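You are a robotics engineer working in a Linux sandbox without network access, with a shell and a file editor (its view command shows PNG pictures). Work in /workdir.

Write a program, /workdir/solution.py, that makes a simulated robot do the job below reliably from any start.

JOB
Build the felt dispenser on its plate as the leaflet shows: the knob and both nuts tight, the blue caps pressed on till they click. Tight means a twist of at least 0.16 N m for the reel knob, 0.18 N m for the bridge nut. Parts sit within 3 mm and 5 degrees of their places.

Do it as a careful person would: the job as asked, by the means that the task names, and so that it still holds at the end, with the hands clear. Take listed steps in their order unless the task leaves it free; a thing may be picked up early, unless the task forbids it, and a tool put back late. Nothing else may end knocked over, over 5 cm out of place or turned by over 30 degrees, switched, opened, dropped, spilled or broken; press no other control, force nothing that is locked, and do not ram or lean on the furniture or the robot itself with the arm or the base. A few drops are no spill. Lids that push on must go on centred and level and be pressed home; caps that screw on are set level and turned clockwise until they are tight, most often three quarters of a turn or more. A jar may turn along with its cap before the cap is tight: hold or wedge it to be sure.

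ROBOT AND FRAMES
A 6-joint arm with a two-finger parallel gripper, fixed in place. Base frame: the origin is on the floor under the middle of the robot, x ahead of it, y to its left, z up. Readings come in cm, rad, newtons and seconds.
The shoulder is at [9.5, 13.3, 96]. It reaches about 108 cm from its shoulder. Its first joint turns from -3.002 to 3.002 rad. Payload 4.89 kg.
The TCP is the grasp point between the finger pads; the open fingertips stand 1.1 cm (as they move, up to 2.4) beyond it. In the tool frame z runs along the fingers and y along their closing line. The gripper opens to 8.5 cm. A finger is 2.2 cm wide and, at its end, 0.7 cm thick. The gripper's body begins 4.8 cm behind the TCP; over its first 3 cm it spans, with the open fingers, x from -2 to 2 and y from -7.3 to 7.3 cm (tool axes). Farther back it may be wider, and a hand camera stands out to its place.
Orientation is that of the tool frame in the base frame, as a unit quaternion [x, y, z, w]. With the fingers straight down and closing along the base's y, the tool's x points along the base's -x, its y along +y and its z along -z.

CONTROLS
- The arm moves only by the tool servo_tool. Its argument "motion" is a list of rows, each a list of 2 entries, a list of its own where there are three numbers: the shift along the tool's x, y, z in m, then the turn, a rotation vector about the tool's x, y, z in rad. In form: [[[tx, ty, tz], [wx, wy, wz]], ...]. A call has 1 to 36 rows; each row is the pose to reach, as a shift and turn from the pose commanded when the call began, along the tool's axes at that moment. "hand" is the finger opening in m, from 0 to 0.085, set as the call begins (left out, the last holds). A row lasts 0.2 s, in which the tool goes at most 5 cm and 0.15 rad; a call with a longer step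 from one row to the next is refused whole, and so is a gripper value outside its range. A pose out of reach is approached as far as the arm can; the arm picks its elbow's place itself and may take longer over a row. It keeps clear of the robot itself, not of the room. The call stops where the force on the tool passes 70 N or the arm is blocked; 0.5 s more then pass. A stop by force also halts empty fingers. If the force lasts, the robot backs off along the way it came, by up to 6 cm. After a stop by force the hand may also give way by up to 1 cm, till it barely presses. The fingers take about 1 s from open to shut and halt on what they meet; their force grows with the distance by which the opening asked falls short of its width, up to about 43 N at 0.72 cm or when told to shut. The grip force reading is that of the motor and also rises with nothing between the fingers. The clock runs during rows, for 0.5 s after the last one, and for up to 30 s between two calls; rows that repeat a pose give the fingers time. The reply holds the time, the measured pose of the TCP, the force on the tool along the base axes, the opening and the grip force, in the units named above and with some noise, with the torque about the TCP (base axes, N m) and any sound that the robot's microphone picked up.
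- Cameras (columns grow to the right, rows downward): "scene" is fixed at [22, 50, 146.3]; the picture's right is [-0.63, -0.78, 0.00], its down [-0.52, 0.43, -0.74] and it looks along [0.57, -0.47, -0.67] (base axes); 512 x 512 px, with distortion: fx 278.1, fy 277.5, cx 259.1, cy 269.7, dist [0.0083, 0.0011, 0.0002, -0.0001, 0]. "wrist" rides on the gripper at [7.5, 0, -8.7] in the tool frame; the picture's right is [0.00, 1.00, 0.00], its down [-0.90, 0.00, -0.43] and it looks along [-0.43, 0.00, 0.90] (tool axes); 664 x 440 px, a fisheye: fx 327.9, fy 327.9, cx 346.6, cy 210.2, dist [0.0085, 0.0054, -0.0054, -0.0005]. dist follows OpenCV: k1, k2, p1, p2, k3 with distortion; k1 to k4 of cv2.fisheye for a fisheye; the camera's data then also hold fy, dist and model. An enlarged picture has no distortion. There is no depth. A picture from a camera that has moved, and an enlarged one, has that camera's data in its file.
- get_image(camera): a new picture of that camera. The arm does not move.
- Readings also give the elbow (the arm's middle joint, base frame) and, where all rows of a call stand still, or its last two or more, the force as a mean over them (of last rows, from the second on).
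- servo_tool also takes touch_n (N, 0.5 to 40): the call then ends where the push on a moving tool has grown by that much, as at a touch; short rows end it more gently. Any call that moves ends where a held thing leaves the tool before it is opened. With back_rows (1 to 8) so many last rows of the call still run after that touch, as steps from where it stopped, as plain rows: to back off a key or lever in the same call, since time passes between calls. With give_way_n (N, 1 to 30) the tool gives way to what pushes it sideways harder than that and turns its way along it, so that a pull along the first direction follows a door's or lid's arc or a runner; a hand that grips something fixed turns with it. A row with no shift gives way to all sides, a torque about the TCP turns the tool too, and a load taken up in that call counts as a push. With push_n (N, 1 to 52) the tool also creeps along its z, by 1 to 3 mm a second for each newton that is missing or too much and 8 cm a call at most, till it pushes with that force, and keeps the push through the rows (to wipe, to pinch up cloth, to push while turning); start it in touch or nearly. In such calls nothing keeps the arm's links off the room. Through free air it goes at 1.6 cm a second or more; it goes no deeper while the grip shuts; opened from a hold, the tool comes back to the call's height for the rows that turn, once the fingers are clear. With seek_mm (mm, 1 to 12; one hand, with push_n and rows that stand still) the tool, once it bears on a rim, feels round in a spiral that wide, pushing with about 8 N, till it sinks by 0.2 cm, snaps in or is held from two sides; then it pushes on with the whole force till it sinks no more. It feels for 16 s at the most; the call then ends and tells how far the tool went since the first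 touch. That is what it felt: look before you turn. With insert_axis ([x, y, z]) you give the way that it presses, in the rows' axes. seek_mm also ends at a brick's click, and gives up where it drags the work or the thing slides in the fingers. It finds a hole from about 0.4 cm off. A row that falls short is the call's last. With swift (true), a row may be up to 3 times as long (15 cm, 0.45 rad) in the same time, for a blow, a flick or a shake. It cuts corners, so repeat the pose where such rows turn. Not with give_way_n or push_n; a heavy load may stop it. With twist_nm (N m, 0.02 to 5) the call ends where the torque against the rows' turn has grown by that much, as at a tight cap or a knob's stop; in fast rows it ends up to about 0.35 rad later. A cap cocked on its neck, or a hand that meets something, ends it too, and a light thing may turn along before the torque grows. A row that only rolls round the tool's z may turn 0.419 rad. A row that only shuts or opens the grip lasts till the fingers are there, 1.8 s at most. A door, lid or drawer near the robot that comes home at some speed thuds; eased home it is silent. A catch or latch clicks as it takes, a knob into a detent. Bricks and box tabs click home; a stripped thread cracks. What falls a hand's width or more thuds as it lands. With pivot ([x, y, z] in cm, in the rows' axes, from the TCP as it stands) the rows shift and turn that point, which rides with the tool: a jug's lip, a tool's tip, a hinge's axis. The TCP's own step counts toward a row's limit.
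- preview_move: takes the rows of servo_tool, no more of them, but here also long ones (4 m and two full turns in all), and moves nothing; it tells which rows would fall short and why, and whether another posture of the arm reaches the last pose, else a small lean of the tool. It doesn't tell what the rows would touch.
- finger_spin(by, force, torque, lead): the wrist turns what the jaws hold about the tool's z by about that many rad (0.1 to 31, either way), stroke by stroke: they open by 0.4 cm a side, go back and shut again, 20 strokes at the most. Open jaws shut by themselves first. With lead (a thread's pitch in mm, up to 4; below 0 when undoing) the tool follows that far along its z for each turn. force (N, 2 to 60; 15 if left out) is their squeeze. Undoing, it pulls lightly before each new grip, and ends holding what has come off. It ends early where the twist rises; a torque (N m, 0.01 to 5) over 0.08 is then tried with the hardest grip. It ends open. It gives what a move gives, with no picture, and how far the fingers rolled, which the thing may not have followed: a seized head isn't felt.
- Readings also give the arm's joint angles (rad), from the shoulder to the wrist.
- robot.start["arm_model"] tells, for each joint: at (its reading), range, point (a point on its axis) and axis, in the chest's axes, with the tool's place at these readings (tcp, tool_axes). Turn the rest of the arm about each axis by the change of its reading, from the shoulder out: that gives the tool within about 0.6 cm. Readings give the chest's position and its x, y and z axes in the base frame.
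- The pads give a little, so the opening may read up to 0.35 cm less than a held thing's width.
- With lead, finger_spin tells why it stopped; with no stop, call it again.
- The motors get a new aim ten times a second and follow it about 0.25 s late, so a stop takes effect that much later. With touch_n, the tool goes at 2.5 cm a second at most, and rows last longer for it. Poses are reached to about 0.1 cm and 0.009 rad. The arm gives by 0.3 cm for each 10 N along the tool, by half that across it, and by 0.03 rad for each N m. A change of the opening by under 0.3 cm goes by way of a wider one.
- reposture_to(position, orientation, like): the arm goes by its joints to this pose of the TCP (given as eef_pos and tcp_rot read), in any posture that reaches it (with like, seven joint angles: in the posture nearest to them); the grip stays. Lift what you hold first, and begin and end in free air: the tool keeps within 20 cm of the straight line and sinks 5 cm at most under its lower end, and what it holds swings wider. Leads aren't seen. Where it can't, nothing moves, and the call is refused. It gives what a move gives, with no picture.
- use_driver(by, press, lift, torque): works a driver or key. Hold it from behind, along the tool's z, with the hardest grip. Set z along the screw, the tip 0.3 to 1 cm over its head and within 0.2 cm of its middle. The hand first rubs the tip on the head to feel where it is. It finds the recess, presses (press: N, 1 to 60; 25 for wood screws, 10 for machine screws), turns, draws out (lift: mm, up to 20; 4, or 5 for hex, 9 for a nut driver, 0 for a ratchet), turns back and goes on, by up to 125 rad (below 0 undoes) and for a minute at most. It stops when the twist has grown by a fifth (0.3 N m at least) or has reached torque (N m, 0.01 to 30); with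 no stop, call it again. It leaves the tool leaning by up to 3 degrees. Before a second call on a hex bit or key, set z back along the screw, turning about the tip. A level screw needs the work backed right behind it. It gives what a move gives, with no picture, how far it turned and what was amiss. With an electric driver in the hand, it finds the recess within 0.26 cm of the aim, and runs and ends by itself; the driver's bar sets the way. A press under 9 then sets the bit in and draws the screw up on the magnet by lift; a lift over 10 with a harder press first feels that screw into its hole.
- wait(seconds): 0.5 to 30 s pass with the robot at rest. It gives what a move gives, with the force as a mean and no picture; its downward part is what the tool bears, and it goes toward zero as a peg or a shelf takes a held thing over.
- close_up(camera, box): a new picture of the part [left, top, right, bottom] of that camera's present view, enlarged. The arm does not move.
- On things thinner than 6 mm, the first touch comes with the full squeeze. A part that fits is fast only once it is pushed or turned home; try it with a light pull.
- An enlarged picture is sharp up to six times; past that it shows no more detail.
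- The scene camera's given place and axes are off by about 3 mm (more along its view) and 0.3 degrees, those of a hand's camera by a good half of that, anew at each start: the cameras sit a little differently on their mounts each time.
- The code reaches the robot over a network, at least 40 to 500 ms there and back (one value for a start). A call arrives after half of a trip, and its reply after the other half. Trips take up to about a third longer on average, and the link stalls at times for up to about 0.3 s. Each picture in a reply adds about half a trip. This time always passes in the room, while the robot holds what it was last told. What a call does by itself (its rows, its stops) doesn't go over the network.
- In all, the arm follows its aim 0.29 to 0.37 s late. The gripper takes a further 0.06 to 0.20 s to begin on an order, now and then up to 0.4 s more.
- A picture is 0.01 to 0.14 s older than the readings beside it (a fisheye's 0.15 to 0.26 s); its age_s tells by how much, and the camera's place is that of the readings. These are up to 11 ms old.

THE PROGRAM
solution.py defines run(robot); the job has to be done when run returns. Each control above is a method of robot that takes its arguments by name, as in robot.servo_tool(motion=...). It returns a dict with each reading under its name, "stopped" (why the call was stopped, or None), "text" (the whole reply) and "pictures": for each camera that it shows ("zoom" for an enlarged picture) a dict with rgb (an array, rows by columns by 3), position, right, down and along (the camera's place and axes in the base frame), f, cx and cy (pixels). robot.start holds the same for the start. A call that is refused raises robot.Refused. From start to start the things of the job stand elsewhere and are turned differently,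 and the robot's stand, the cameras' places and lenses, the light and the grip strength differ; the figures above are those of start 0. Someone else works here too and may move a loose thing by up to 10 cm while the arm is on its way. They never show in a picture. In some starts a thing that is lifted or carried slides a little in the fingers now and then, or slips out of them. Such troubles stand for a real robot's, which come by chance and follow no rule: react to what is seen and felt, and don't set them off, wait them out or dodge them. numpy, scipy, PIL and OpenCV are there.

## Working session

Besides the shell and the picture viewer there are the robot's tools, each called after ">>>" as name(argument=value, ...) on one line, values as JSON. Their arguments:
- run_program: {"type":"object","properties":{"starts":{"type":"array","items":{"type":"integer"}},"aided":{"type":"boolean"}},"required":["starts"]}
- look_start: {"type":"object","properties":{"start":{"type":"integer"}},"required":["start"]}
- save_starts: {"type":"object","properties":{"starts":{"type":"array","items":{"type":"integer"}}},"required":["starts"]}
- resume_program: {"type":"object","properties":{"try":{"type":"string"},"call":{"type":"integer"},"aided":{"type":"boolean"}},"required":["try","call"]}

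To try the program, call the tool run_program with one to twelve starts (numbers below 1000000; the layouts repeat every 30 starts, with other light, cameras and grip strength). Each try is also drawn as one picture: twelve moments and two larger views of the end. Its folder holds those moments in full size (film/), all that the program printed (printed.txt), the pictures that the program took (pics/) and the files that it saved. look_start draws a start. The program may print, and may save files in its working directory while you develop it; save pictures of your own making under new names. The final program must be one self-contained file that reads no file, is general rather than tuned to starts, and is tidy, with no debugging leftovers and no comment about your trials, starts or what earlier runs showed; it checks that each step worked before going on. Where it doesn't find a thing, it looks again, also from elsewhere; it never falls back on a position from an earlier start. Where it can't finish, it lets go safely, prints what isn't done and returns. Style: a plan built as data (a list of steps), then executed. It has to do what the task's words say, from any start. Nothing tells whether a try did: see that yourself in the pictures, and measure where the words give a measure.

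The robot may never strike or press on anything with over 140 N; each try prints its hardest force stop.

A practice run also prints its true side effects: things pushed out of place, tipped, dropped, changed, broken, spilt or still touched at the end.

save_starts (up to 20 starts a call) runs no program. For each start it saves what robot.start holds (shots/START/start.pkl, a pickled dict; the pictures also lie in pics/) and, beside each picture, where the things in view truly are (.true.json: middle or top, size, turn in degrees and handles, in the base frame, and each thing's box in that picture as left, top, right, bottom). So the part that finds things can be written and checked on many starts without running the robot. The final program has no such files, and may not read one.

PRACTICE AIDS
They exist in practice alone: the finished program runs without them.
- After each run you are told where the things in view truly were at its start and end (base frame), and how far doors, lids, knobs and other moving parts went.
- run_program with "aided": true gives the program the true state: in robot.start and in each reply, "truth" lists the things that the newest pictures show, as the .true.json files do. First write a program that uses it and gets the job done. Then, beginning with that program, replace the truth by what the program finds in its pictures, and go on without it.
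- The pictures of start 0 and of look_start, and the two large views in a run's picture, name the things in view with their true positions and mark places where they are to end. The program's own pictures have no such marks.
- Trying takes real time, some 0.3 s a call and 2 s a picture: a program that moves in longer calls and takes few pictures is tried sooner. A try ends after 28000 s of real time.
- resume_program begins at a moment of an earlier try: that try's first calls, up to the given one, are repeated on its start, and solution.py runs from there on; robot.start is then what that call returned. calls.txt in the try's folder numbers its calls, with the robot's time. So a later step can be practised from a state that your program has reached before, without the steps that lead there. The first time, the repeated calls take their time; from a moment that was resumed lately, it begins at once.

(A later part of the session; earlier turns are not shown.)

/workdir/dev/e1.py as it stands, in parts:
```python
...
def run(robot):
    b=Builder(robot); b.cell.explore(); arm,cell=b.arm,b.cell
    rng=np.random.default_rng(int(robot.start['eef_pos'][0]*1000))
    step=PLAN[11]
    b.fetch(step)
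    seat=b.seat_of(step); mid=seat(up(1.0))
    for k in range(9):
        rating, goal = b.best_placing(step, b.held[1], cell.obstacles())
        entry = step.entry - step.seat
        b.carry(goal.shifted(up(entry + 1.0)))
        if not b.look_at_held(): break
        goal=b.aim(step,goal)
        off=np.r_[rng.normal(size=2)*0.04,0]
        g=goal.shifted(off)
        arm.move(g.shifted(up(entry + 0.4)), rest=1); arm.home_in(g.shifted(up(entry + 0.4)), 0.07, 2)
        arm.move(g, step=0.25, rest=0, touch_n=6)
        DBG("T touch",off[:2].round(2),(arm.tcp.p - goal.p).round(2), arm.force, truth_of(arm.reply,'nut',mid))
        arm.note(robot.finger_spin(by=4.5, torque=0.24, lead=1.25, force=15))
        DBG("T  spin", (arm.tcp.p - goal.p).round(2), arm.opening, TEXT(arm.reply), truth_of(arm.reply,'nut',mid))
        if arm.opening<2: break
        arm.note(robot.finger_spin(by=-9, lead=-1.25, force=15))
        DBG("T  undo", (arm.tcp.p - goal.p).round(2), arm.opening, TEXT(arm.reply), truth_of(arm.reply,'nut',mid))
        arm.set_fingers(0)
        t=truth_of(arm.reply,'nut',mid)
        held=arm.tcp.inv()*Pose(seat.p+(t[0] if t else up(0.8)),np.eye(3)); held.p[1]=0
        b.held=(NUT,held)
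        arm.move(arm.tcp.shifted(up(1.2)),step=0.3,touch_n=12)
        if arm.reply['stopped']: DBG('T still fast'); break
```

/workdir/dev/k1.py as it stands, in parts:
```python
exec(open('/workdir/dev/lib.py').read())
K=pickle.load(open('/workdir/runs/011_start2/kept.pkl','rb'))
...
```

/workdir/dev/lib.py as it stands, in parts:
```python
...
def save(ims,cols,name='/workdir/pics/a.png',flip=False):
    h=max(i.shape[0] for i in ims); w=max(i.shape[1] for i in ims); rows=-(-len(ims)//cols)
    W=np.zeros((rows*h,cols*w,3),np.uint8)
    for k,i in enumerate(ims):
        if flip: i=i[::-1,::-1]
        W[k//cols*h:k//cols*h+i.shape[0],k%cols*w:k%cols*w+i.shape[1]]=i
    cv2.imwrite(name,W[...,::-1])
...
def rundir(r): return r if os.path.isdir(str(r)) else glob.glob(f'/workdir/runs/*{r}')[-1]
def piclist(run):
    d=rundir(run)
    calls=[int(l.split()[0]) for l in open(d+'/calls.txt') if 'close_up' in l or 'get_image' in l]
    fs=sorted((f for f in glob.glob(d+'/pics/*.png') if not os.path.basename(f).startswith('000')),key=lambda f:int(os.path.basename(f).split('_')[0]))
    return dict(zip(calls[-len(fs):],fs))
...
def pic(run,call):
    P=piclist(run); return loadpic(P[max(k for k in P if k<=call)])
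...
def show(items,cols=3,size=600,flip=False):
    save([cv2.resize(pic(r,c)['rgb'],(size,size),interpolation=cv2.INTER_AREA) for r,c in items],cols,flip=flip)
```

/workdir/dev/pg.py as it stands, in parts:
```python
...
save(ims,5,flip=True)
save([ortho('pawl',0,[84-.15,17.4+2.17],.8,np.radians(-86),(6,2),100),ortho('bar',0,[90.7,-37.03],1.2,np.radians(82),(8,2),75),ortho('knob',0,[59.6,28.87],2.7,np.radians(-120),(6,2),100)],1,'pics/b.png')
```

View /workdir/pics/a.png

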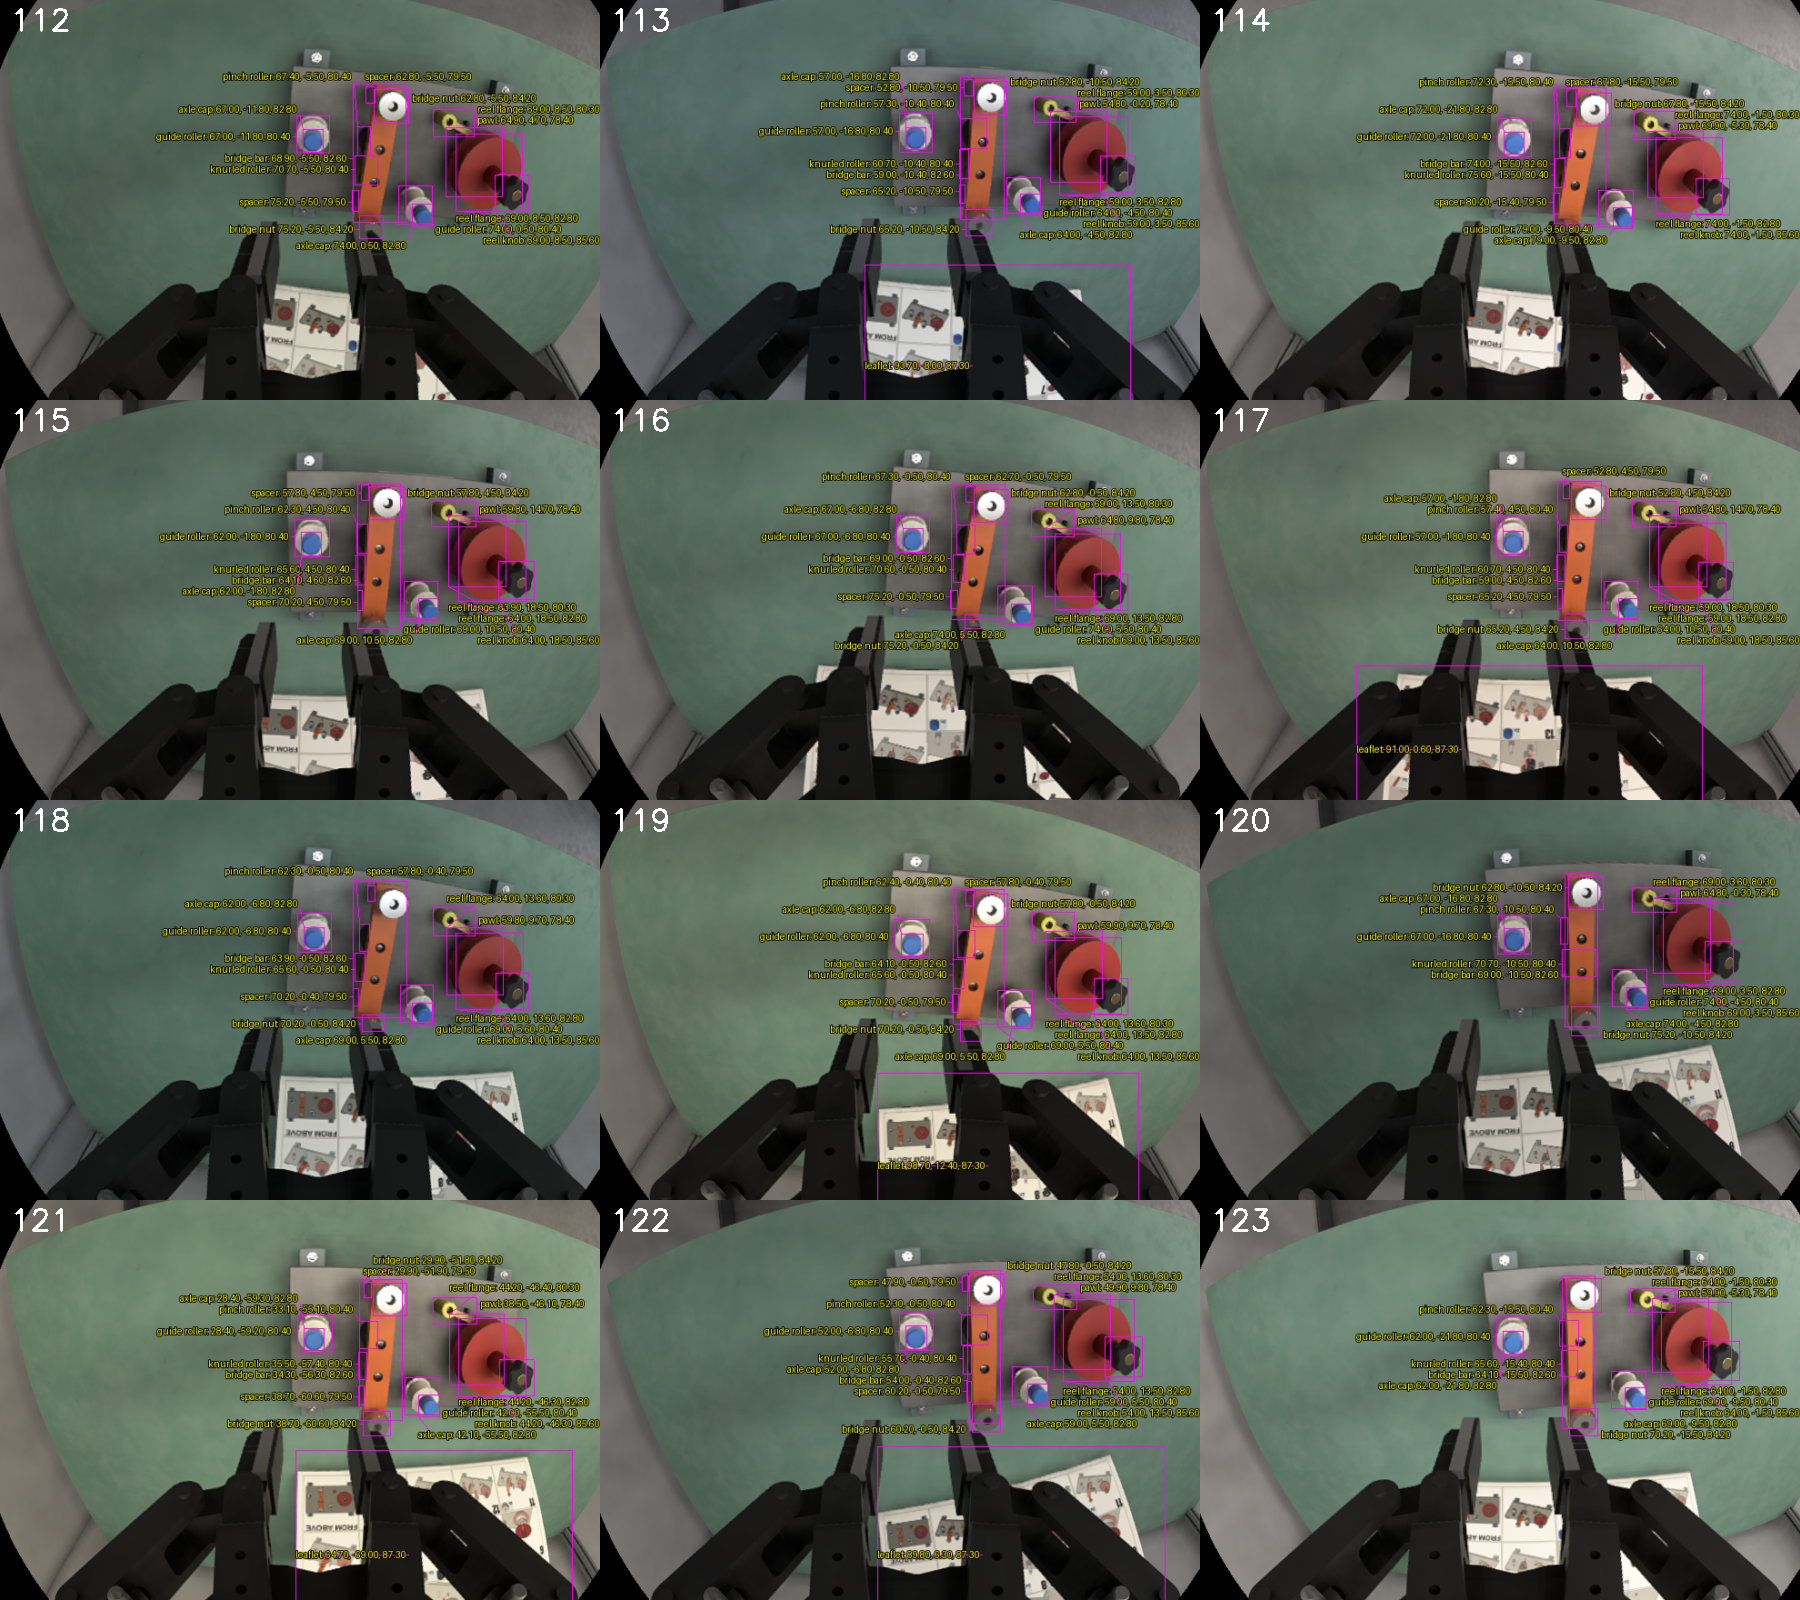

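```bash
cd /workdir && python3 - <<'E'
exec(open('/workdir/dev/lib.py').read())
items=[]
for r in ('025_start114','025_start115','025_start118'):
    calls=[l.split() for l in open(rundir(r)+'/calls.txt')]
    spins=[int(c[0]) for c in calls if c[-1]=='finger_spin']
    ends=[s for s in spins if not any(0<t-s<6 for t in spins)]
    P=sorted(piclist(r)); print(r,spins,ends)
    items+=[(r,min(p for p in P if p>e)) for e in ends[1:]]
show(items,6,300)
a=cv2.imread('pics/a.png')
P=[p for p in sorted(piclist('025_start121')) if 44<p<165]; print(P,len(P))
ims=[]
for p in P[:48]:
    im=cv2.resize(pic('025_start121',p)['rgb'],(180,180),interpolation=cv2.INTER_AREA); cv2.putText(im,str(p),(4,18),0,.6,(255,255,0),2); ims.append(im)
save(ims,10,'pics/b.png'); cv2.imwrite('pics/a.png',np.vstack([a,cv2.imread('pics/b.png')]))
E
```

```text
025_start114 [117, 118, 120, 209, 210, 211, 228, 229, 230] [120, 211, 230]
025_start115 [121, 122, 125, 220, 222, 225, 245, 246, 248] [125, 225, 248]
025_start118 [127, 129, 132, 232, 233, 234, 257, 258, 261] [132, 234, 261]
[48, 55, 58, 60, 67, 69, 71, 73, 75, 77, 79, 81, 83, 91, 93, 95, 97, 99, 101, 103, 105, 107, 117, 119, 123, 129, 131, 135, 140, 143, 145, 149, 155, 158, 160] 35
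```

View /workdir/pics/a.png

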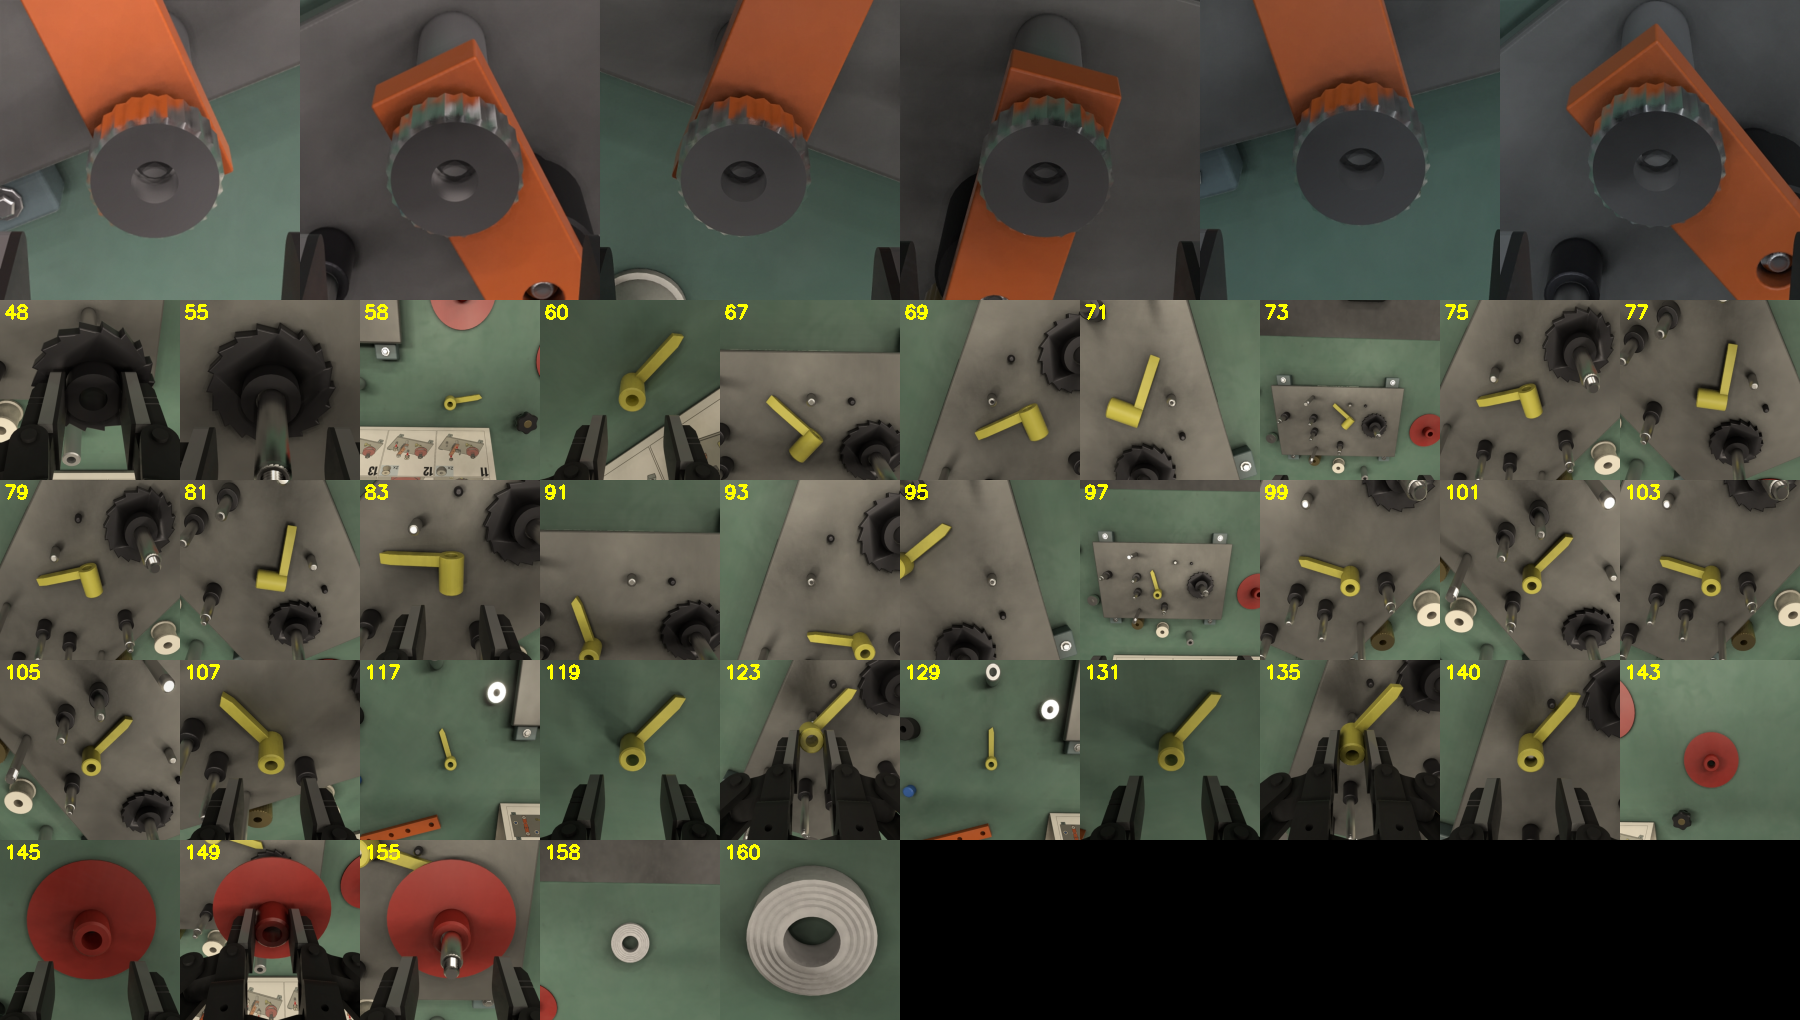

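>>> run_program(starts=[124,125,126,127,128,129,130,131,132,133,134,135])

```text
start 124: the program ran to its end; ended at 1063 s after 318 calls; force stops 0; side effects: none; picture: runs/026_start124/film.png
truly, at the start (base frame, cm): ratchet wheel middle [76.0, 37.9, 75.0], turned 112.0 degrees; pawl middle [49.4, 34.3, 75.4], turned 60.0 degrees; reel flange middle [67.7, 26.1, 75.3], turned 2.0 degrees; reel flange middle [63.2, 41.9, 75.3], turned -94.0 degrees; felt reel middle [49.9, 24.5, 75.1], turned 140.0 degrees; guide roller middle [76.1, -8.0, 75.5], turned 110.0 degrees; spacer middle [63.9, -24.5, 76.5], turned -65.0 degrees; guide roller middle [53.7, -14.0, 75.5], turned 95.0 degrees; spacer middle [60.5, -15.5, 76.5], turned -161.0 degrees; knurled roller middle [66.5, -18.3, 75.5], turned 44.0 degrees; pinch roller middle [48.2, -16.5, 75.5], turned -58.0 degrees; bridge bar middle [80.5, -15.7, 74.6], turned 90.0 degrees; reel knob middle [69.3, 2.8, 75.5], turned 152.0 degrees; axle cap middle [77.8, -33.2, 74.8], turned -49.0 degrees; bridge nut middle [63.0, -31.2, 75.0], turned -128.0 degrees; axle cap middle [68.3, -32.3, 74.8], turned -9.0 degrees
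truly, at the end (base frame, cm): pawl middle [54.8, 9.7, 78.4], turned 72.0 degrees; reel flange middle [59.0, 13.5, 80.3], turned -13.0 degrees; reel flange middle [59.0, 13.5, 82.8], turned -124.0 degrees; guide roller middle [57.0, -6.8, 80.4], turned 71.0 degrees; spacer middle [65.2, -0.5, 79.5], turned -40.0 degrees; guide roller middle [64.0, 5.5, 80.4], turned 70.0 degrees; spacer middle [52.8, -0.5, 79.5], turned -141.0 degrees; knurled roller middle [60.7, -0.5, 80.4], turned 59.0 degrees; pinch roller middle [57.3, -0.5, 80.4], turned -38.0 degrees; bridge bar middle [59.0, -0.5, 82.6], turned 90.0 degrees; reel knob middle [59.0, 13.5, 85.6], turned -172.0 degrees; axle cap middle [64.0, 5.5, 82.8], turned -21.0 degrees; bridge nut middle [52.8, -0.5, 84.2], turned -128.0 degrees; axle cap middle [57.0, -6.8, 82.8], turned 20.0 degrees; bridge nut middle [65.2, -0.5, 84.2], turned -82.0 degrees; leaflet middle [93.5, 9.6, 87.3], turned -87.0 degrees
The felt dispenser is built.

start 125: the program ran to its end; ended at 1047 s after 323 calls; force stops 0; side effects: none; picture: runs/026_start125/film.png
truly, at the start (base frame, cm): ratchet wheel middle [48.9, 47.7, 75.0], turned 131.0 degrees; pawl middle [58.3, 51.1, 75.4], turned 72.0 degrees; reel flange middle [50.9, 28.7, 75.3], turned 81.0 degrees; reel flange middle [63.7, 37.6, 75.3], turned 172.0 degrees; felt reel middle [84.4, 39.9, 75.1], turned -15.0 degrees; guide roller middle [42.3, 17.7, 75.5], turned -137.0 degrees; spacer middle [45.1, -10.5, 76.5], turned -106.0 degrees; guide roller middle [55.8, -44.8, 75.5], turned -13.0 degrees; spacer middle [65.3, -29.8, 76.5], turned 76.0 degrees; knurled roller middle [50.1, -31.2, 75.5], turned -90.0 degrees; pinch roller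 middle [55.3, -17.0, 75.5], turned -39.0 degrees; bridge bar middle [79.5, -25.5, 74.6], turned -70.0 degrees; reel knob middle [65.6, 26.9, 75.5], turned 39.0 degrees; axle cap middle [46.0, -38.3, 74.8], turned 68.0 degrees; bridge nut middle [63.5, -34.6, 75.0], turned 91.0 degrees; axle cap middle [45.1, -15.3, 74.8], turned -94.0 degrees
truly, at the end (base frame, cm): pawl middle [54.9, 9.7, 78.4], turned 72.0 degrees; reel flange middle [59.1, 13.5, 82.8], turned 56.0 degrees; reel flange middle [59.0, 13.5, 80.3], turned 123.0 degrees; felt reel middle [58.9, 13.6, 80.4], turned -40.0 degrees; guide roller middle [57.0, -6.8, 80.4], turned -163.0 degrees; spacer middle [52.8, -0.5, 79.5], turned -91.0 degrees; guide roller middle [64.0, 5.5, 80.4], turned -13.0 degrees; spacer middle [65.2, -0.5, 79.5], turned 107.0 degrees; knurled roller middle [60.7, -0.5, 80.4], turned -59.0 degrees; pinch roller middle [57.3, -0.5, 80.4], turned -24.0 degrees; bridge bar middle [58.9, -0.5, 82.6], turned -90.0 degrees; reel knob middle [59.0, 13.5, 85.6], turned 8.0 degrees; axle cap middle [57.0, -6.8, 82.8], turned 107.0 degrees; bridge nut middle [52.8, -0.5, 84.2], turned 99.0 degrees; axle cap middle [64.0, 5.5, 82.8], turned -69.0 degrees; bridge nut middle [65.2, -0.5, 84.2], turned 41.0 degrees
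The felt dispenser is built.

start 126: the program ran to its end; ended at 1144 s after 332 calls; force stops 0; side effects: none; picture: runs/026_start126/film.png
truly, at the start (base frame, cm): ratchet wheel middle [85.8, 18.3, 75.0], turned 83.0 degrees; pawl middle [78.4, 21.5, 75.4], turned 123.0 degrees; reel flange middle [81.7, 36.0, 75.3], turned -56.0 degrees; reel flange middle [59.0, 37.2, 75.3], turned -59.0 degrees; felt reel middle [82.3, 0.6, 75.1], turned -65.0 degrees; guide roller middle [60.5, -49.2, 75.5], turned 26.0 degrees; spacer middle [54.8, -4.6, 76.5], turned -178.0 degrees; guide roller middle [74.8, -40.0, 75.5], turned -126.0 degrees; spacer middle [75.0, -26.1, 76.5], turned 77.0 degrees; knurled roller middle [87.8, -34.0, 75.5], turned 136.0 degrees; pinch roller middle [86.4, -23.3, 75.5], turned 62.0 degrees; bridge bar middle [68.6, -19.3, 74.6], turned -97.0 degrees; reel knob middle [85.1, 26.1, 75.5], turned -111.0 degrees; axle cap middle [57.3, -17.9, 74.8], turned 109.0 degrees; bridge nut middle [65.5, -33.5, 75.0], turned 10.0 degrees; axle cap middle [68.7, -41.5, 74.8], turned 16.0 degrees
truly, at the end (base frame, cm): pawl middle [64.8, 4.7, 78.4], turned 72.0 degrees; reel flange middle [68.9, 8.5, 82.8], turned -81.0 degrees; reel flange middle [69.0, 8.5, 80.3], turned -94.0 degrees; guide roller middle [67.0, -11.8, 80.4], turned 20.0 degrees; spacer middle [62.8, -5.5, 79.5], turned -178.0 degrees; guide roller middle [74.0, 0.5, 80.4], turned -141.0 degrees; spacer middle [75.2, -5.5, 79.5], turned 97.0 degrees; knurled roller middle [70.7, -5.5, 80.4], turned 145.0 degrees; pinch roller middle [67.4, -5.5, 80.4], turned 76.0 degrees; bridge bar middle [68.9, -5.5, 82.6], turned -90.0 degrees; reel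 knob middle [69.0, 8.5, 85.6], turned -116.0 degrees; axle cap middle [74.0, 0.5, 82.8], turned 118.0 degrees; bridge nut middle [62.8, -5.5, 84.2], turned 15.0 degrees; axle cap middle [67.0, -11.8, 82.8], turned 45.0 degrees; bridge nut middle [75.2, -5.5, 84.2], turned -99.0 degrees; leaflet middle [101.9, -1.3, 87.3], turned -88.0 degrees
The knurled roller has left the fingers; looking for it.
The felt dispenser is built.

start 127: the program ran to its end; ended at 1080 s after 315 calls; force stops 0; side effects: none; picture: runs/026_start127/film.png
truly, at the start (base frame, cm): ratchet wheel middle [56.8, 27.6, 75.0], turned -12.0 degrees; pawl middle [62.3, 43.6, 75.4], turned 144.0 degrees; reel flange middle [74.6, 25.6, 75.3], turned -110.0 degrees; reel flange middle [69.7, 53.8, 75.3], turned 86.0 degrees; felt reel middle [83.5, 44.1, 75.1], turned 82.0 degrees; guide roller middle [56.8, -17.5, 75.5], turned -85.0 degrees; spacer middle [79.8, 4.1, 76.5], turned 148.0 degrees; guide roller middle [51.9, 6.1, 75.5], turned -90.0 degrees; spacer middle [77.7, -30.7, 76.5], turned 112.0 degrees; knurled roller middle [50.3, -32.7, 75.5], turned 161.0 degrees; pinch roller middle [66.2, -32.5, 75.5], turned -111.0 degrees; bridge bar middle [64.5, -20.8, 74.6], turned 11.0 degrees; reel knob middle [80.1, 9.5, 75.5], turned -25.0 degrees; axle cap middle [78.8, -14.5, 74.8], turned 153.0 degrees; bridge nut middle [72.1, -16.2, 75.0], turned 10.0 degrees; axle cap middle [74.6, -12.1, 74.8], turned -179.0 degrees
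truly, at the end (base frame, cm): pawl middle [59.8, 9.8, 78.4], turned 72.0 degrees; reel flange middle [64.0, 13.5, 82.8], turned -135.0 degrees; reel flange middle [64.0, 13.5, 80.3], turned 41.0 degrees; guide roller middle [69.0, 5.5, 80.4], turned -121.0 degrees; spacer middle [57.8, -0.5, 79.5], turned 138.0 degrees; guide roller middle [62.0, -6.8, 80.4], turned -100.0 degrees; spacer middle [70.3, -0.5, 79.5], turned 126.0 degrees; knurled roller middle [65.7, -0.5, 80.4], turned -164.0 degrees; pinch roller middle [62.3, -0.5, 80.4], turned -87.0 degrees; bridge bar middle [63.9, -0.5, 82.6], turned 90.0 degrees; reel knob middle [64.0, 13.5, 85.6], turned -55.0 degrees; axle cap middle [62.0, -6.8, 82.8], turned 164.0 degrees; bridge nut middle [57.8, -0.5, 84.2], turned 6.0 degrees; axle cap middle [69.0, 5.5, 82.8], turned -173.0 degrees; bridge nut middle [70.2, -0.5, 84.2], turned 27.0 degrees; leaflet middle [99.5, 0.1, 87.3], turned -79.0 degrees
The felt dispenser is built.

start 128: the program ran to its end; ended at 1105 s after 312 calls; force stops 0; side effects: none; picture: runs/026_start128/film.png
truly, at the start (base frame, cm): ratchet wheel middle [56.2, 38.4, 75.0], turned -94.0 degrees; pawl middle [39.6, 4.2, 75.4], turned -77.0 degrees; reel flange middle [72.5, 23.9, 75.3], turned 136.0 degrees; reel flange middle [56.2, 16.1, 75.3], turned 169.0 degrees; felt reel middle [44.6, 20.7, 75.1], turned -21.0 degrees; guide roller middle [46.8, -50.0, 75.5], turned -75.0 degrees; spacer middle [40.9, -5.7, 76.5], turned 66.0 degrees; guide roller middle [59.0, -26.1, 75.5], turned 34.0 degrees; spacer middle [65.1, -52.5, 76.5], turned -130.0 degrees; knurled roller middle [40.5, -11.5, 75.5], turned 112.0 degrees; pinch roller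 middle [57.1, -40.4, 75.5], turned 38.0 degrees; bridge bar middle [70.3, -38.1, 74.6], turned 6.0 degrees; reel knob middle [71.3, 6.2, 75.5], turned 150.0 degrees; axle cap middle [70.3, -21.1, 74.8], turned 115.0 degrees; bridge nut middle [65.5, -26.2, 75.0], turned -124.0 degrees; axle cap middle [58.5, -60.1, 74.8], turned -8.0 degrees
truly, at the end (base frame, cm): ratchet wheel middle [54.0, -1.5, 78.0], turned -128.0 degrees; pawl middle [49.9, -5.3, 78.4], turned 72.0 degrees; reel flange middle [54.0, -1.5, 80.3], turned 111.0 degrees; reel flange middle [54.0, -1.5, 82.8], turned 149.0 degrees; felt reel middle [53.9, -1.4, 80.4], turned -46.0 degrees; guide roller middle [59.0, -9.5, 80.4], turned -70.0 degrees; spacer middle [47.8, -15.5, 79.5], turned 75.0 degrees; guide roller middle [52.0, -21.8, 80.4], turned -61.0 degrees; spacer middle [60.2, -15.5, 79.5], turned -94.0 degrees; knurled roller middle [55.6, -15.5, 80.4], turned 152.0 degrees; pinch roller middle [52.3, -15.5, 80.4], turned 73.0 degrees; bridge bar middle [53.9, -15.5, 82.6], turned 90.0 degrees; reel knob middle [54.0, -1.5, 85.6], turned -178.0 degrees; axle cap middle [59.0, -9.5, 82.8], turned 119.0 degrees; bridge nut middle [60.2, -15.5, 84.2], turned -117.0 degrees; axle cap middle [52.0, -21.8, 82.8], turned 29.0 degrees
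The felt dispenser is built.

start 129: the program ran to its end; ended at 1029 s after 332 calls; force stops 0; side effects: none; picture: runs/026_start129/film.png
truly, at the start (base frame, cm): ratchet wheel middle [57.6, -30.8, 75.0], turned 51.0 degrees; pawl middle [83.0, -20.6, 75.4], turned 141.0 degrees; reel flange middle [68.2, -35.8, 75.3], turned -109.0 degrees; reel flange middle [89.2, -30.0, 75.3], turned 49.0 degrees; felt reel middle [93.1, -47.0, 75.1], turned 55.0 degrees; guide roller middle [29.0, -82.7, 75.5], turned 33.0 degrees; spacer middle [20.7, -71.8, 76.5], turned -151.0 degrees; guide roller middle [61.8, -63.5, 75.5], turned 140.0 degrees; spacer middle [31.5, -60.1, 76.5], turned -25.0 degrees; knurled roller middle [39.5, -45.5, 75.5], turned -131.0 degrees; pinch roller middle [38.1, -77.3, 75.5], turned 165.0 degrees; bridge bar middle [43.8, -83.0, 74.6], turned -44.0 degrees; reel knob middle [64.9, -55.6, 75.5], turned 99.0 degrees; axle cap middle [31.1, -72.9, 74.8], turned -43.0 degrees; bridge nut middle [27.6, -57.3, 75.0], turned 25.0 degrees; axle cap middle [36.4, -65.1, 74.8], turned -135.0 degrees
truly, at the end (base frame, cm): pawl middle [52.7, -46.0, 78.4], turned 27.0 degrees; reel flange middle [58.3, -46.4, 80.3], turned -124.0 degrees; reel flange middle [58.3, -46.3, 82.8], turned 23.0 degrees; guide roller middle [42.5, -59.2, 80.4], turned 52.0 degrees; spacer middle [52.8, -60.6, 79.5], turned -122.0 degrees; guide roller middle [56.2, -55.6, 80.4], turned 95.0 degrees; spacer middle [44.0, -51.9, 79.5], turned -10.0 degrees; knurled roller middle [49.5, -57.4, 80.4], turned -126.0 degrees; pinch roller middle [47.2, -55.0, 80.4], turned -176.0 degrees; bridge bar middle [48.4, -56.3, 82.6],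 turned 45.0 degrees; reel knob middle [58.3, -46.3, 85.6], turned 89.0 degrees; axle cap middle [42.6, -59.3, 82.8], turned -24.0 degrees; bridge nut middle [52.8, -60.6, 84.2], turned 29.0 degrees; axle cap middle [56.2, -55.5, 82.8], turned -100.0 degrees; bridge nut middle [44.0, -51.8, 84.2], turned -176.0 degrees; leaflet middle [75.3, -76.9, 87.3], turned -143.0 degrees
The felt dispenser is built.

start 130: the program ran to its end; ended at 1246 s after 384 calls; force stops 0; side effects: none; picture: runs/026_start130/film.png
truly, at the start (base frame, cm): ratchet wheel middle [0.6, 80.9, 75.0], turned 23.0 degrees; pawl middle [15.0, 66.4, 75.4], turned -43.0 degrees; reel flange middle [29.5, 74.4, 75.3], turned -47.0 degrees; reel flange middle [15.8, 77.4, 75.3], turned 49.0 degrees; felt reel middle [33.6, 92.6, 75.1], turned -18.0 degrees; guide roller middle [70.0, 38.8, 75.5], turned -123.0 degrees; spacer middle [74.5, 33.7, 76.5], turned -101.0 degrees; guide roller middle [40.6, 35.5, 75.5], turned -90.0 degrees; spacer middle [61.0, 43.6, 76.5], turned -145.0 degrees; knurled roller middle [52.2, 59.9, 75.5], turned -109.0 degrees; pinch roller middle [55.5, 39.1, 75.5], turned -92.0 degrees; bridge bar middle [76.8, 47.0, 74.6], turned -82.0 degrees; reel knob middle [27.5, 86.7, 75.5], turned -59.0 degrees; axle cap middle [54.3, 32.4, 74.8], turned -28.0 degrees; bridge nut middle [55.3, 26.5, 75.0], turned -152.0 degrees; axle cap middle [67.3, 23.2, 74.8], turned -7.0 degrees
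truly, at the end (base frame, cm): pawl middle [35.5, 56.2, 78.4], turned 117.0 degrees; reel flange middle [35.7, 61.9, 80.3], turned -72.0 degrees; reel flange middle [35.7, 61.8, 82.8], turned 13.0 degrees; guide roller middle [44.9, 59.7, 80.4], turned -150.0 degrees; spacer middle [49.9, 56.4, 79.5], turned -81.0 degrees; guide roller middle [48.6, 46.1, 80.4], turned -85.0 degrees; spacer middle [41.2, 47.6, 79.5], turned -136.0 degrees; knurled roller middle [46.7, 53.2, 80.4], turned -104.0 degrees; pinch roller middle [44.5, 50.8, 80.4], turned -82.0 degrees; bridge bar middle [45.6, 52.0, 82.6], turned -45.0 degrees; reel knob middle [35.7, 61.9, 85.6], turned -67.0 degrees; axle cap middle [48.6, 46.1, 82.8], turned -13.0 degrees; bridge nut middle [41.2, 47.6, 84.2], turned -148.0 degrees; axle cap middle [44.9, 59.8, 82.8], turned -12.0 degrees; bridge nut middle [50.0, 56.4, 84.2], turned -173.0 degrees; leaflet middle [64.3, 79.1, 87.3], turned -38.0 degrees
The axle cap has left the fingers; looking for it.
The felt dispenser is built.

start 131: the program ran to its end; ended at 1082 s after 309 calls; force stops 0; side effects: none; picture: runs/026_start131/film.png
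truly, at the start (base frame, cm): ratchet wheel middle [60.6, 33.1, 75.0], turned 165.0 degrees; pawl middle [51.4, 25.3, 75.4], turned -17.0 degrees; reel flange middle [66.6, 17.1, 75.3], turned -160.0 degrees; reel flange middle [48.7, 15.4, 75.3], turned -13.0 degrees; felt reel middle [78.5, 17.2, 75.1], turned 87.0 degrees; guide roller middle [70.7, -5.5, 75.5], turned -18.0 degrees; spacer middle [49.5, -14.6, 76.5], turned 74.0 degrees; guide roller middle [75.8, -45.3, 75.5], turned 154.0 degrees; spacer middle [63.0, -23.7, 76.5], turned 90.0 degrees; knurled roller middle [45.4, -2.4, 75.5], turned 22.0 degrees; pinch roller middle [59.9, -34.9, 75.5], turned -168.0 degrees; bridge bar middle [52.3, -31.2, 74.6], turned 9.0 degrees; reel knob middle [74.3, 6.3, 75.5], turned -1.0 degrees; axle cap middle [63.2, -29.4, 74.8], turned -169.0 degrees; bridge nut middle [45.9, -42.4, 75.0], turned -107.0 degrees; axle cap middle [54.8, -44.1, 74.8], turned 3.0 degrees
truly, at the end (base frame, cm): pawl middle [54.8, -0.3, 78.4], turned 73.0 degrees; reel flange middle [59.0, 3.6, 82.8], turned -175.0 degrees; reel flange middle [59.0, 3.5, 80.3], turned -33.0 degrees; felt reel middle [59.0, 3.5, 80.4], turned 77.0 degrees; guide roller middle [64.0, -4.5, 80.4], turned -68.0 degrees; spacer middle [52.8, -10.5, 79.5], turned 69.0 degrees; guide roller middle [57.0, -16.8, 80.4], turned -176.0 degrees; spacer middle [65.3, -10.5, 79.5], turned 109.0 degrees; knurled roller middle [60.7, -10.4, 80.4], turned 27.0 degrees; pinch roller middle [57.3, -10.5, 80.4], turned -138.0 degrees; bridge bar middle [59.0, -10.4, 82.6], turned 90.0 degrees; reel knob middle [59.0, 3.5, 85.6], turned 5.0 degrees; axle cap middle [64.0, -4.5, 82.8], turned -150.0 degrees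; bridge nut middle [52.8, -10.5, 84.2], turned -79.0 degrees; axle cap middle [57.0, -16.8, 82.8], turned 38.0 degrees; bridge nut middle [65.2, -10.5, 84.2], turned -67.0 degrees
The felt dispenser is built.

start 132: the program ran to its end; ended at 991 s after 310 calls; force stops 0; side effects: none; picture: runs/026_start132/film.png
truly, at the start (base frame, cm): ratchet wheel middle [42.3, 32.2, 75.0], turned -128.0 degrees; pawl middle [52.3, 45.9, 75.4], turned 67.0 degrees; reel flange middle [43.5, 20.0, 75.3], turned 28.0 degrees; reel flange middle [66.3, 37.3, 75.3], turned 10.0 degrees; felt reel middle [61.4, 23.9, 75.1], turned -30.0 degrees; guide roller middle [49.4, -25.6, 75.5], turned -32.0 degrees; spacer middle [42.2, -6.8, 76.5], turned 142.0 degrees; guide roller middle [41.5, -21.5, 75.5], turned -42.0 degrees; spacer middle [46.7, -17.3, 76.5], turned -79.0 degrees; knurled roller middle [60.6, -31.1, 75.5], turned 119.0 degrees; pinch roller middle [58.2, -42.0, 75.5], turned 171.0 degrees; bridge bar middle [64.7, -20.4, 74.6], turned -85.0 degrees; reel knob middle [79.9, 27.4, 75.5], turned 176.0 degrees; axle cap middle [41.5, -32.1, 74.8], turned -30.0 degrees; bridge nut middle [67.6, 3.9, 75.0], turned -144.0 degrees; axle cap middle [42.4, -28.2, 74.8], turned -168.0 degrees
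truly, at the end (base frame, cm): pawl middle [49.8, 4.7, 78.4], turned 72.0 degrees; reel flange middle [54.0, 8.5, 80.3], turned 11.0 degrees; reel flange middle [54.0, 8.5, 82.8], turned -15.0 degrees; felt reel middle [54.1, 8.6, 80.4], turned -50.0 degrees; guide roller middle [52.0, -11.8, 80.4], turned -7.0 degrees; spacer middle [47.8, -5.4, 79.5], turned 157.0 degrees; guide roller middle [59.0, 0.5, 80.4], turned 38.0 degrees; spacer middle [60.2, -5.5, 79.5], turned -25.0 degrees; knurled roller middle [55.7, -5.5, 80.4], turned 146.0 degrees; pinch roller middle [52.3, -5.5, 80.4], turned -154.0 degrees; bridge bar middle [54.0, -5.5, 82.6], turned -90.0 degrees; reel knob middle [54.0, 8.5, 85.6], turned -115.0 degrees; axle cap middle [52.0, -11.8, 82.8], turned 15.0 degrees; bridge nut middle [60.2, -5.5, 84.2], turned -171.0 degrees; axle cap middle [59.0, 0.5, 82.8], turned -110.0 degrees; bridge nut middle [47.8, -5.5, 84.2], turned -123.0 degrees
The felt dispenser is built.

start 133: the program ran to its end; ended at 1049 s after 310 calls; force stops 0; side effects: none; picture: runs/026_start133/film.png
truly, at the start (base frame, cm): ratchet wheel middle [58.2, -32.0, 75.0], turned 50.0 degrees; pawl middle [63.5, -57.0, 75.4], turned -47.0 degrees; reel flange middle [67.3, -45.6, 75.3], turned 146.0 degrees; reel flange middle [71.1, -17.0, 75.3], turned -66.0 degrees; felt reel middle [74.9, -31.9, 75.1], turned 24.0 degrees; guide roller middle [42.4, -76.2, 75.5], turned 4.0 degrees; spacer middle [44.4, -69.1, 76.5], turned 138.0 degrees; guide roller middle [33.4, -46.1, 75.5], turned -35.0 degrees; spacer middle [36.2, -78.9, 76.5], turned 97.0 degrees; knurled roller middle [54.0, -65.2, 75.5], turned -103.0 degrees; pinch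 roller middle [25.0, -88.5, 75.5], turned 166.0 degrees; bridge bar middle [13.6, -72.3, 74.6], turned -13.0 degrees; reel knob middle [83.0, -56.8, 75.5], turned 124.0 degrees; axle cap middle [5.5, -86.8, 74.8], turned -44.0 degrees; bridge nut middle [29.8, -80.0, 75.0], turned 126.0 degrees; axle cap middle [23.0, -54.6, 74.8], turned 10.0 degrees
truly, at the end (base frame, cm): pawl middle [42.1, -49.6, 78.4], turned 27.0 degrees; reel flange middle [47.7, -49.9, 82.8], turned 145.0 degrees; reel flange middle [47.8, -49.9, 80.3], turned -96.0 degrees; guide roller middle [32.0, -62.8, 80.4], turned -27.0 degrees; spacer middle [33.4, -55.3, 79.5], turned 148.0 degrees; guide roller middle [45.6, -59.1, 80.4], turned -60.0 degrees; spacer middle [42.2, -64.2, 79.5], turned 117.0 degrees; knurled roller middle [39.0, -60.9, 80.4], turned -98.0 degrees; pinch roller middle [36.7, -58.6, 80.4], turned -164.0 degrees; bridge bar middle [37.8, -59.7, 82.6], turned 45.0 degrees; reel knob middle [47.7, -49.9, 85.6], turned 140.0 degrees; axle cap middle [32.0, -62.8, 82.8], turned -5.0 degrees; bridge nut middle [42.2, -64.1, 84.2], turned 132.0 degrees; axle cap middle [45.6, -59.0, 82.8], turned 30.0 degrees; bridge nut middle [33.4, -55.4, 84.2], turned 162.0 degrees; leaflet middle [62.8, -84.7, 87.3], turned -126.0 degrees
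The felt dispenser is built.

start 134: the program ran to its end; ended at 1028 s after 302 calls; force stops 0; side effects: none; picture: runs/026_start134/film.png
truly, at the start (base frame, cm): ratchet wheel middle [42.2, 50.8, 75.0], turned 71.0 degrees; pawl middle [53.5, 53.3, 75.4], turned -26.0 degrees; reel flange middle [51.9, 29.7, 75.3], turned 139.0 degrees; reel flange middle [66.1, 51.7, 75.3], turned -117.0 degrees; felt reel middle [67.8, 2.6, 75.1], turned 174.0 degrees; guide roller middle [59.5, -16.3, 75.5], turned -168.0 degrees; spacer middle [40.7, -24.3, 76.5], turned 81.0 degrees; guide roller middle [50.2, -25.7, 75.5], turned 136.0 degrees; spacer middle [41.5, 5.9, 76.5], turned 171.0 degrees; knurled roller middle [49.6, -15.8, 75.5], turned 141.0 degrees; pinch roller middle [68.9, -12.8, 75.5], turned 90.0 degrees; bridge bar middle [74.0, -17.8, 74.6], turned 4.0 degrees; reel knob middle [69.8, 25.6, 75.5], turned 10.0 degrees; axle cap middle [63.5, -29.5, 74.8], turned 81.0 degrees; bridge nut middle [40.8, -3.0, 75.0], turned -164.0 degrees; axle cap middle [57.7, -22.2, 74.8], turned 16.0 degrees
truly, at the end (base frame, cm): pawl middle [49.9, 9.7, 78.4], turned 72.0 degrees; reel flange middle [54.0, 13.5, 80.3], turned 109.0 degrees; reel flange middle [54.0, 13.6, 82.8], turned -162.0 degrees; guide roller middle [52.0, -6.7, 80.4], turned 162.0 degrees; spacer middle [47.8, -0.4, 79.5], turned 111.0 degrees; guide roller middle [59.0, 5.5, 80.4], turned 116.0 degrees; spacer middle [60.2, -0.5, 79.5], turned 156.0 degrees; knurled roller middle [55.7, -0.5, 80.4], turned 161.0 degrees; pinch roller middle [52.4, -0.5, 80.4], turned 100.0 degrees; bridge bar middle [53.9, -0.5, 82.6], turned 90.0 degrees; reel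 knob middle [54.0, 13.5, 85.6], turned 9.0 degrees; axle cap middle [52.0, -6.8, 82.8], turned 106.0 degrees; bridge nut middle [47.8, -0.5, 84.2], turned -177.0 degrees; axle cap middle [59.0, 5.5, 82.8], turned 35.0 degrees; bridge nut middle [60.2, -0.5, 84.2], turned -18.0 degrees
The felt dispenser is built.

start 135: the program ran to its end; ended at 1249 s after 375 calls; force stops 0; side effects: none; picture: runs/026_start135/film.png
truly, at the start (base frame, cm): ratchet wheel middle [60.3, 20.4, 75.0], turned -150.0 degrees; pawl middle [71.8, 31.3, 75.4], turned -139.0 degrees; reel flange middle [95.7, 33.8, 75.3], turned -114.0 degrees; reel flange middle [82.2, 40.5, 75.3], turned 4.0 degrees; felt reel middle [70.1, 41.7, 75.1], turned -49.0 degrees; guide roller middle [81.4, -25.6, 75.5], turned -123.0 degrees; spacer middle [80.5, -16.4, 76.5], turned 93.0 degrees; guide roller middle [58.4, -0.3, 75.5], turned 97.0 degrees; spacer middle [66.7, -53.4, 76.5], turned -1.0 degrees; knurled roller middle [64.1, -22.7, 75.5], turned -85.0 degrees; pinch roller middle [62.8, -27.7, 75.5], turned 103.0 degrees; bridge bar middle [56.3, -33.9, 74.6], turned -4.0 degrees; reel knob middle [80.7, 15.9, 75.5], turned 20.0 degrees; axle cap middle [74.9, -44.6, 74.8], turned 57.0 degrees; bridge nut middle [79.7, -6.6, 75.0], turned -61.0 degrees; axle cap middle [85.2, -15.4, 74.8], turned -34.0 degrees
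truly, at the end (base frame, cm): pawl middle [64.8, 4.8, 78.4], turned 72.0 degrees; reel flange middle [69.0, 8.5, 82.8], turned -124.0 degrees; reel flange middle [69.0, 8.5, 80.3], turned -17.0 degrees; guide roller middle [74.0, 0.5, 80.4], turned -155.0 degrees; spacer middle [75.2, -5.5, 79.5], turned 108.0 degrees; guide roller middle [67.0, -11.8, 80.4], turned 136.0 degrees; spacer middle [62.8, -5.5, 79.5], turned 44.0 degrees; knurled roller middle [70.6, -5.5, 80.4], turned -65.0 degrees; pinch roller middle [67.3, -5.5, 80.4], turned 158.0 degrees; bridge bar middle [68.9, -5.4, 82.6], turned 90.0 degrees; reel knob middle [69.0, 8.5, 85.6], turned 2.0 degrees; axle cap middle [74.0, 0.5, 82.8], turned 91.0 degrees; bridge nut middle [75.2, -5.5, 84.2], turned -63.0 degrees; axle cap middle [67.0, -11.8, 82.8], turned -19.0 degrees; bridge nut middle [62.8, -5.5, 84.2], turned -169.0 degrees; leaflet middle [102.1, 0.7, 87.3], turned -81.0 degrees
The bridge nut has left the fingers; looking for it.
The felt dispenser is built.
```

```bash
cd /workdir; md5sum solution.py old/final_025.py runs/026_start124/solution.py; grep -c "left the fingers" runs/02[56]_*/printed.txt | grep -v ":0"; grep -l "is built" runs/02[56]_*/printed.txt | wc -l; python3 - <<'E'
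import cv2,numpy as np,glob
ims=[]
for d in sorted(glob.glob('/workdir/runs/026_*')):
    f=cv2.imread(d+'/film.png'); im=f[600:900,760:1260].copy()
    cv2.putText(im,d[-3:],(10,30),0,1,(255,255,255),2); ims.append(im)
cv2.imwrite('/workdir/pics/a.png',np.vstack([np.hstack(ims[i:i+3]) for i in range(0,12,3)]))
E
```

```text
ddb5e52d1770be97014e53c057984fd3  solution.py
ddb5e52d1770be97014e53c057984fd3  old/final_025.py
ddb5e52d1770be97014e53c057984fd3  runs/026_start124/solution.py
runs/025_start113/printed.txt:1
runs/025_start118/printed.txt:1
runs/025_start120/printed.txt:1
runs/025_start121/printed.txt:2
runs/025_start122/printed.txt:1
runs/026_start126/printed.txt:1
runs/026_start130/printed.txt:1
runs/026_start135/printed.txt:1
24
```

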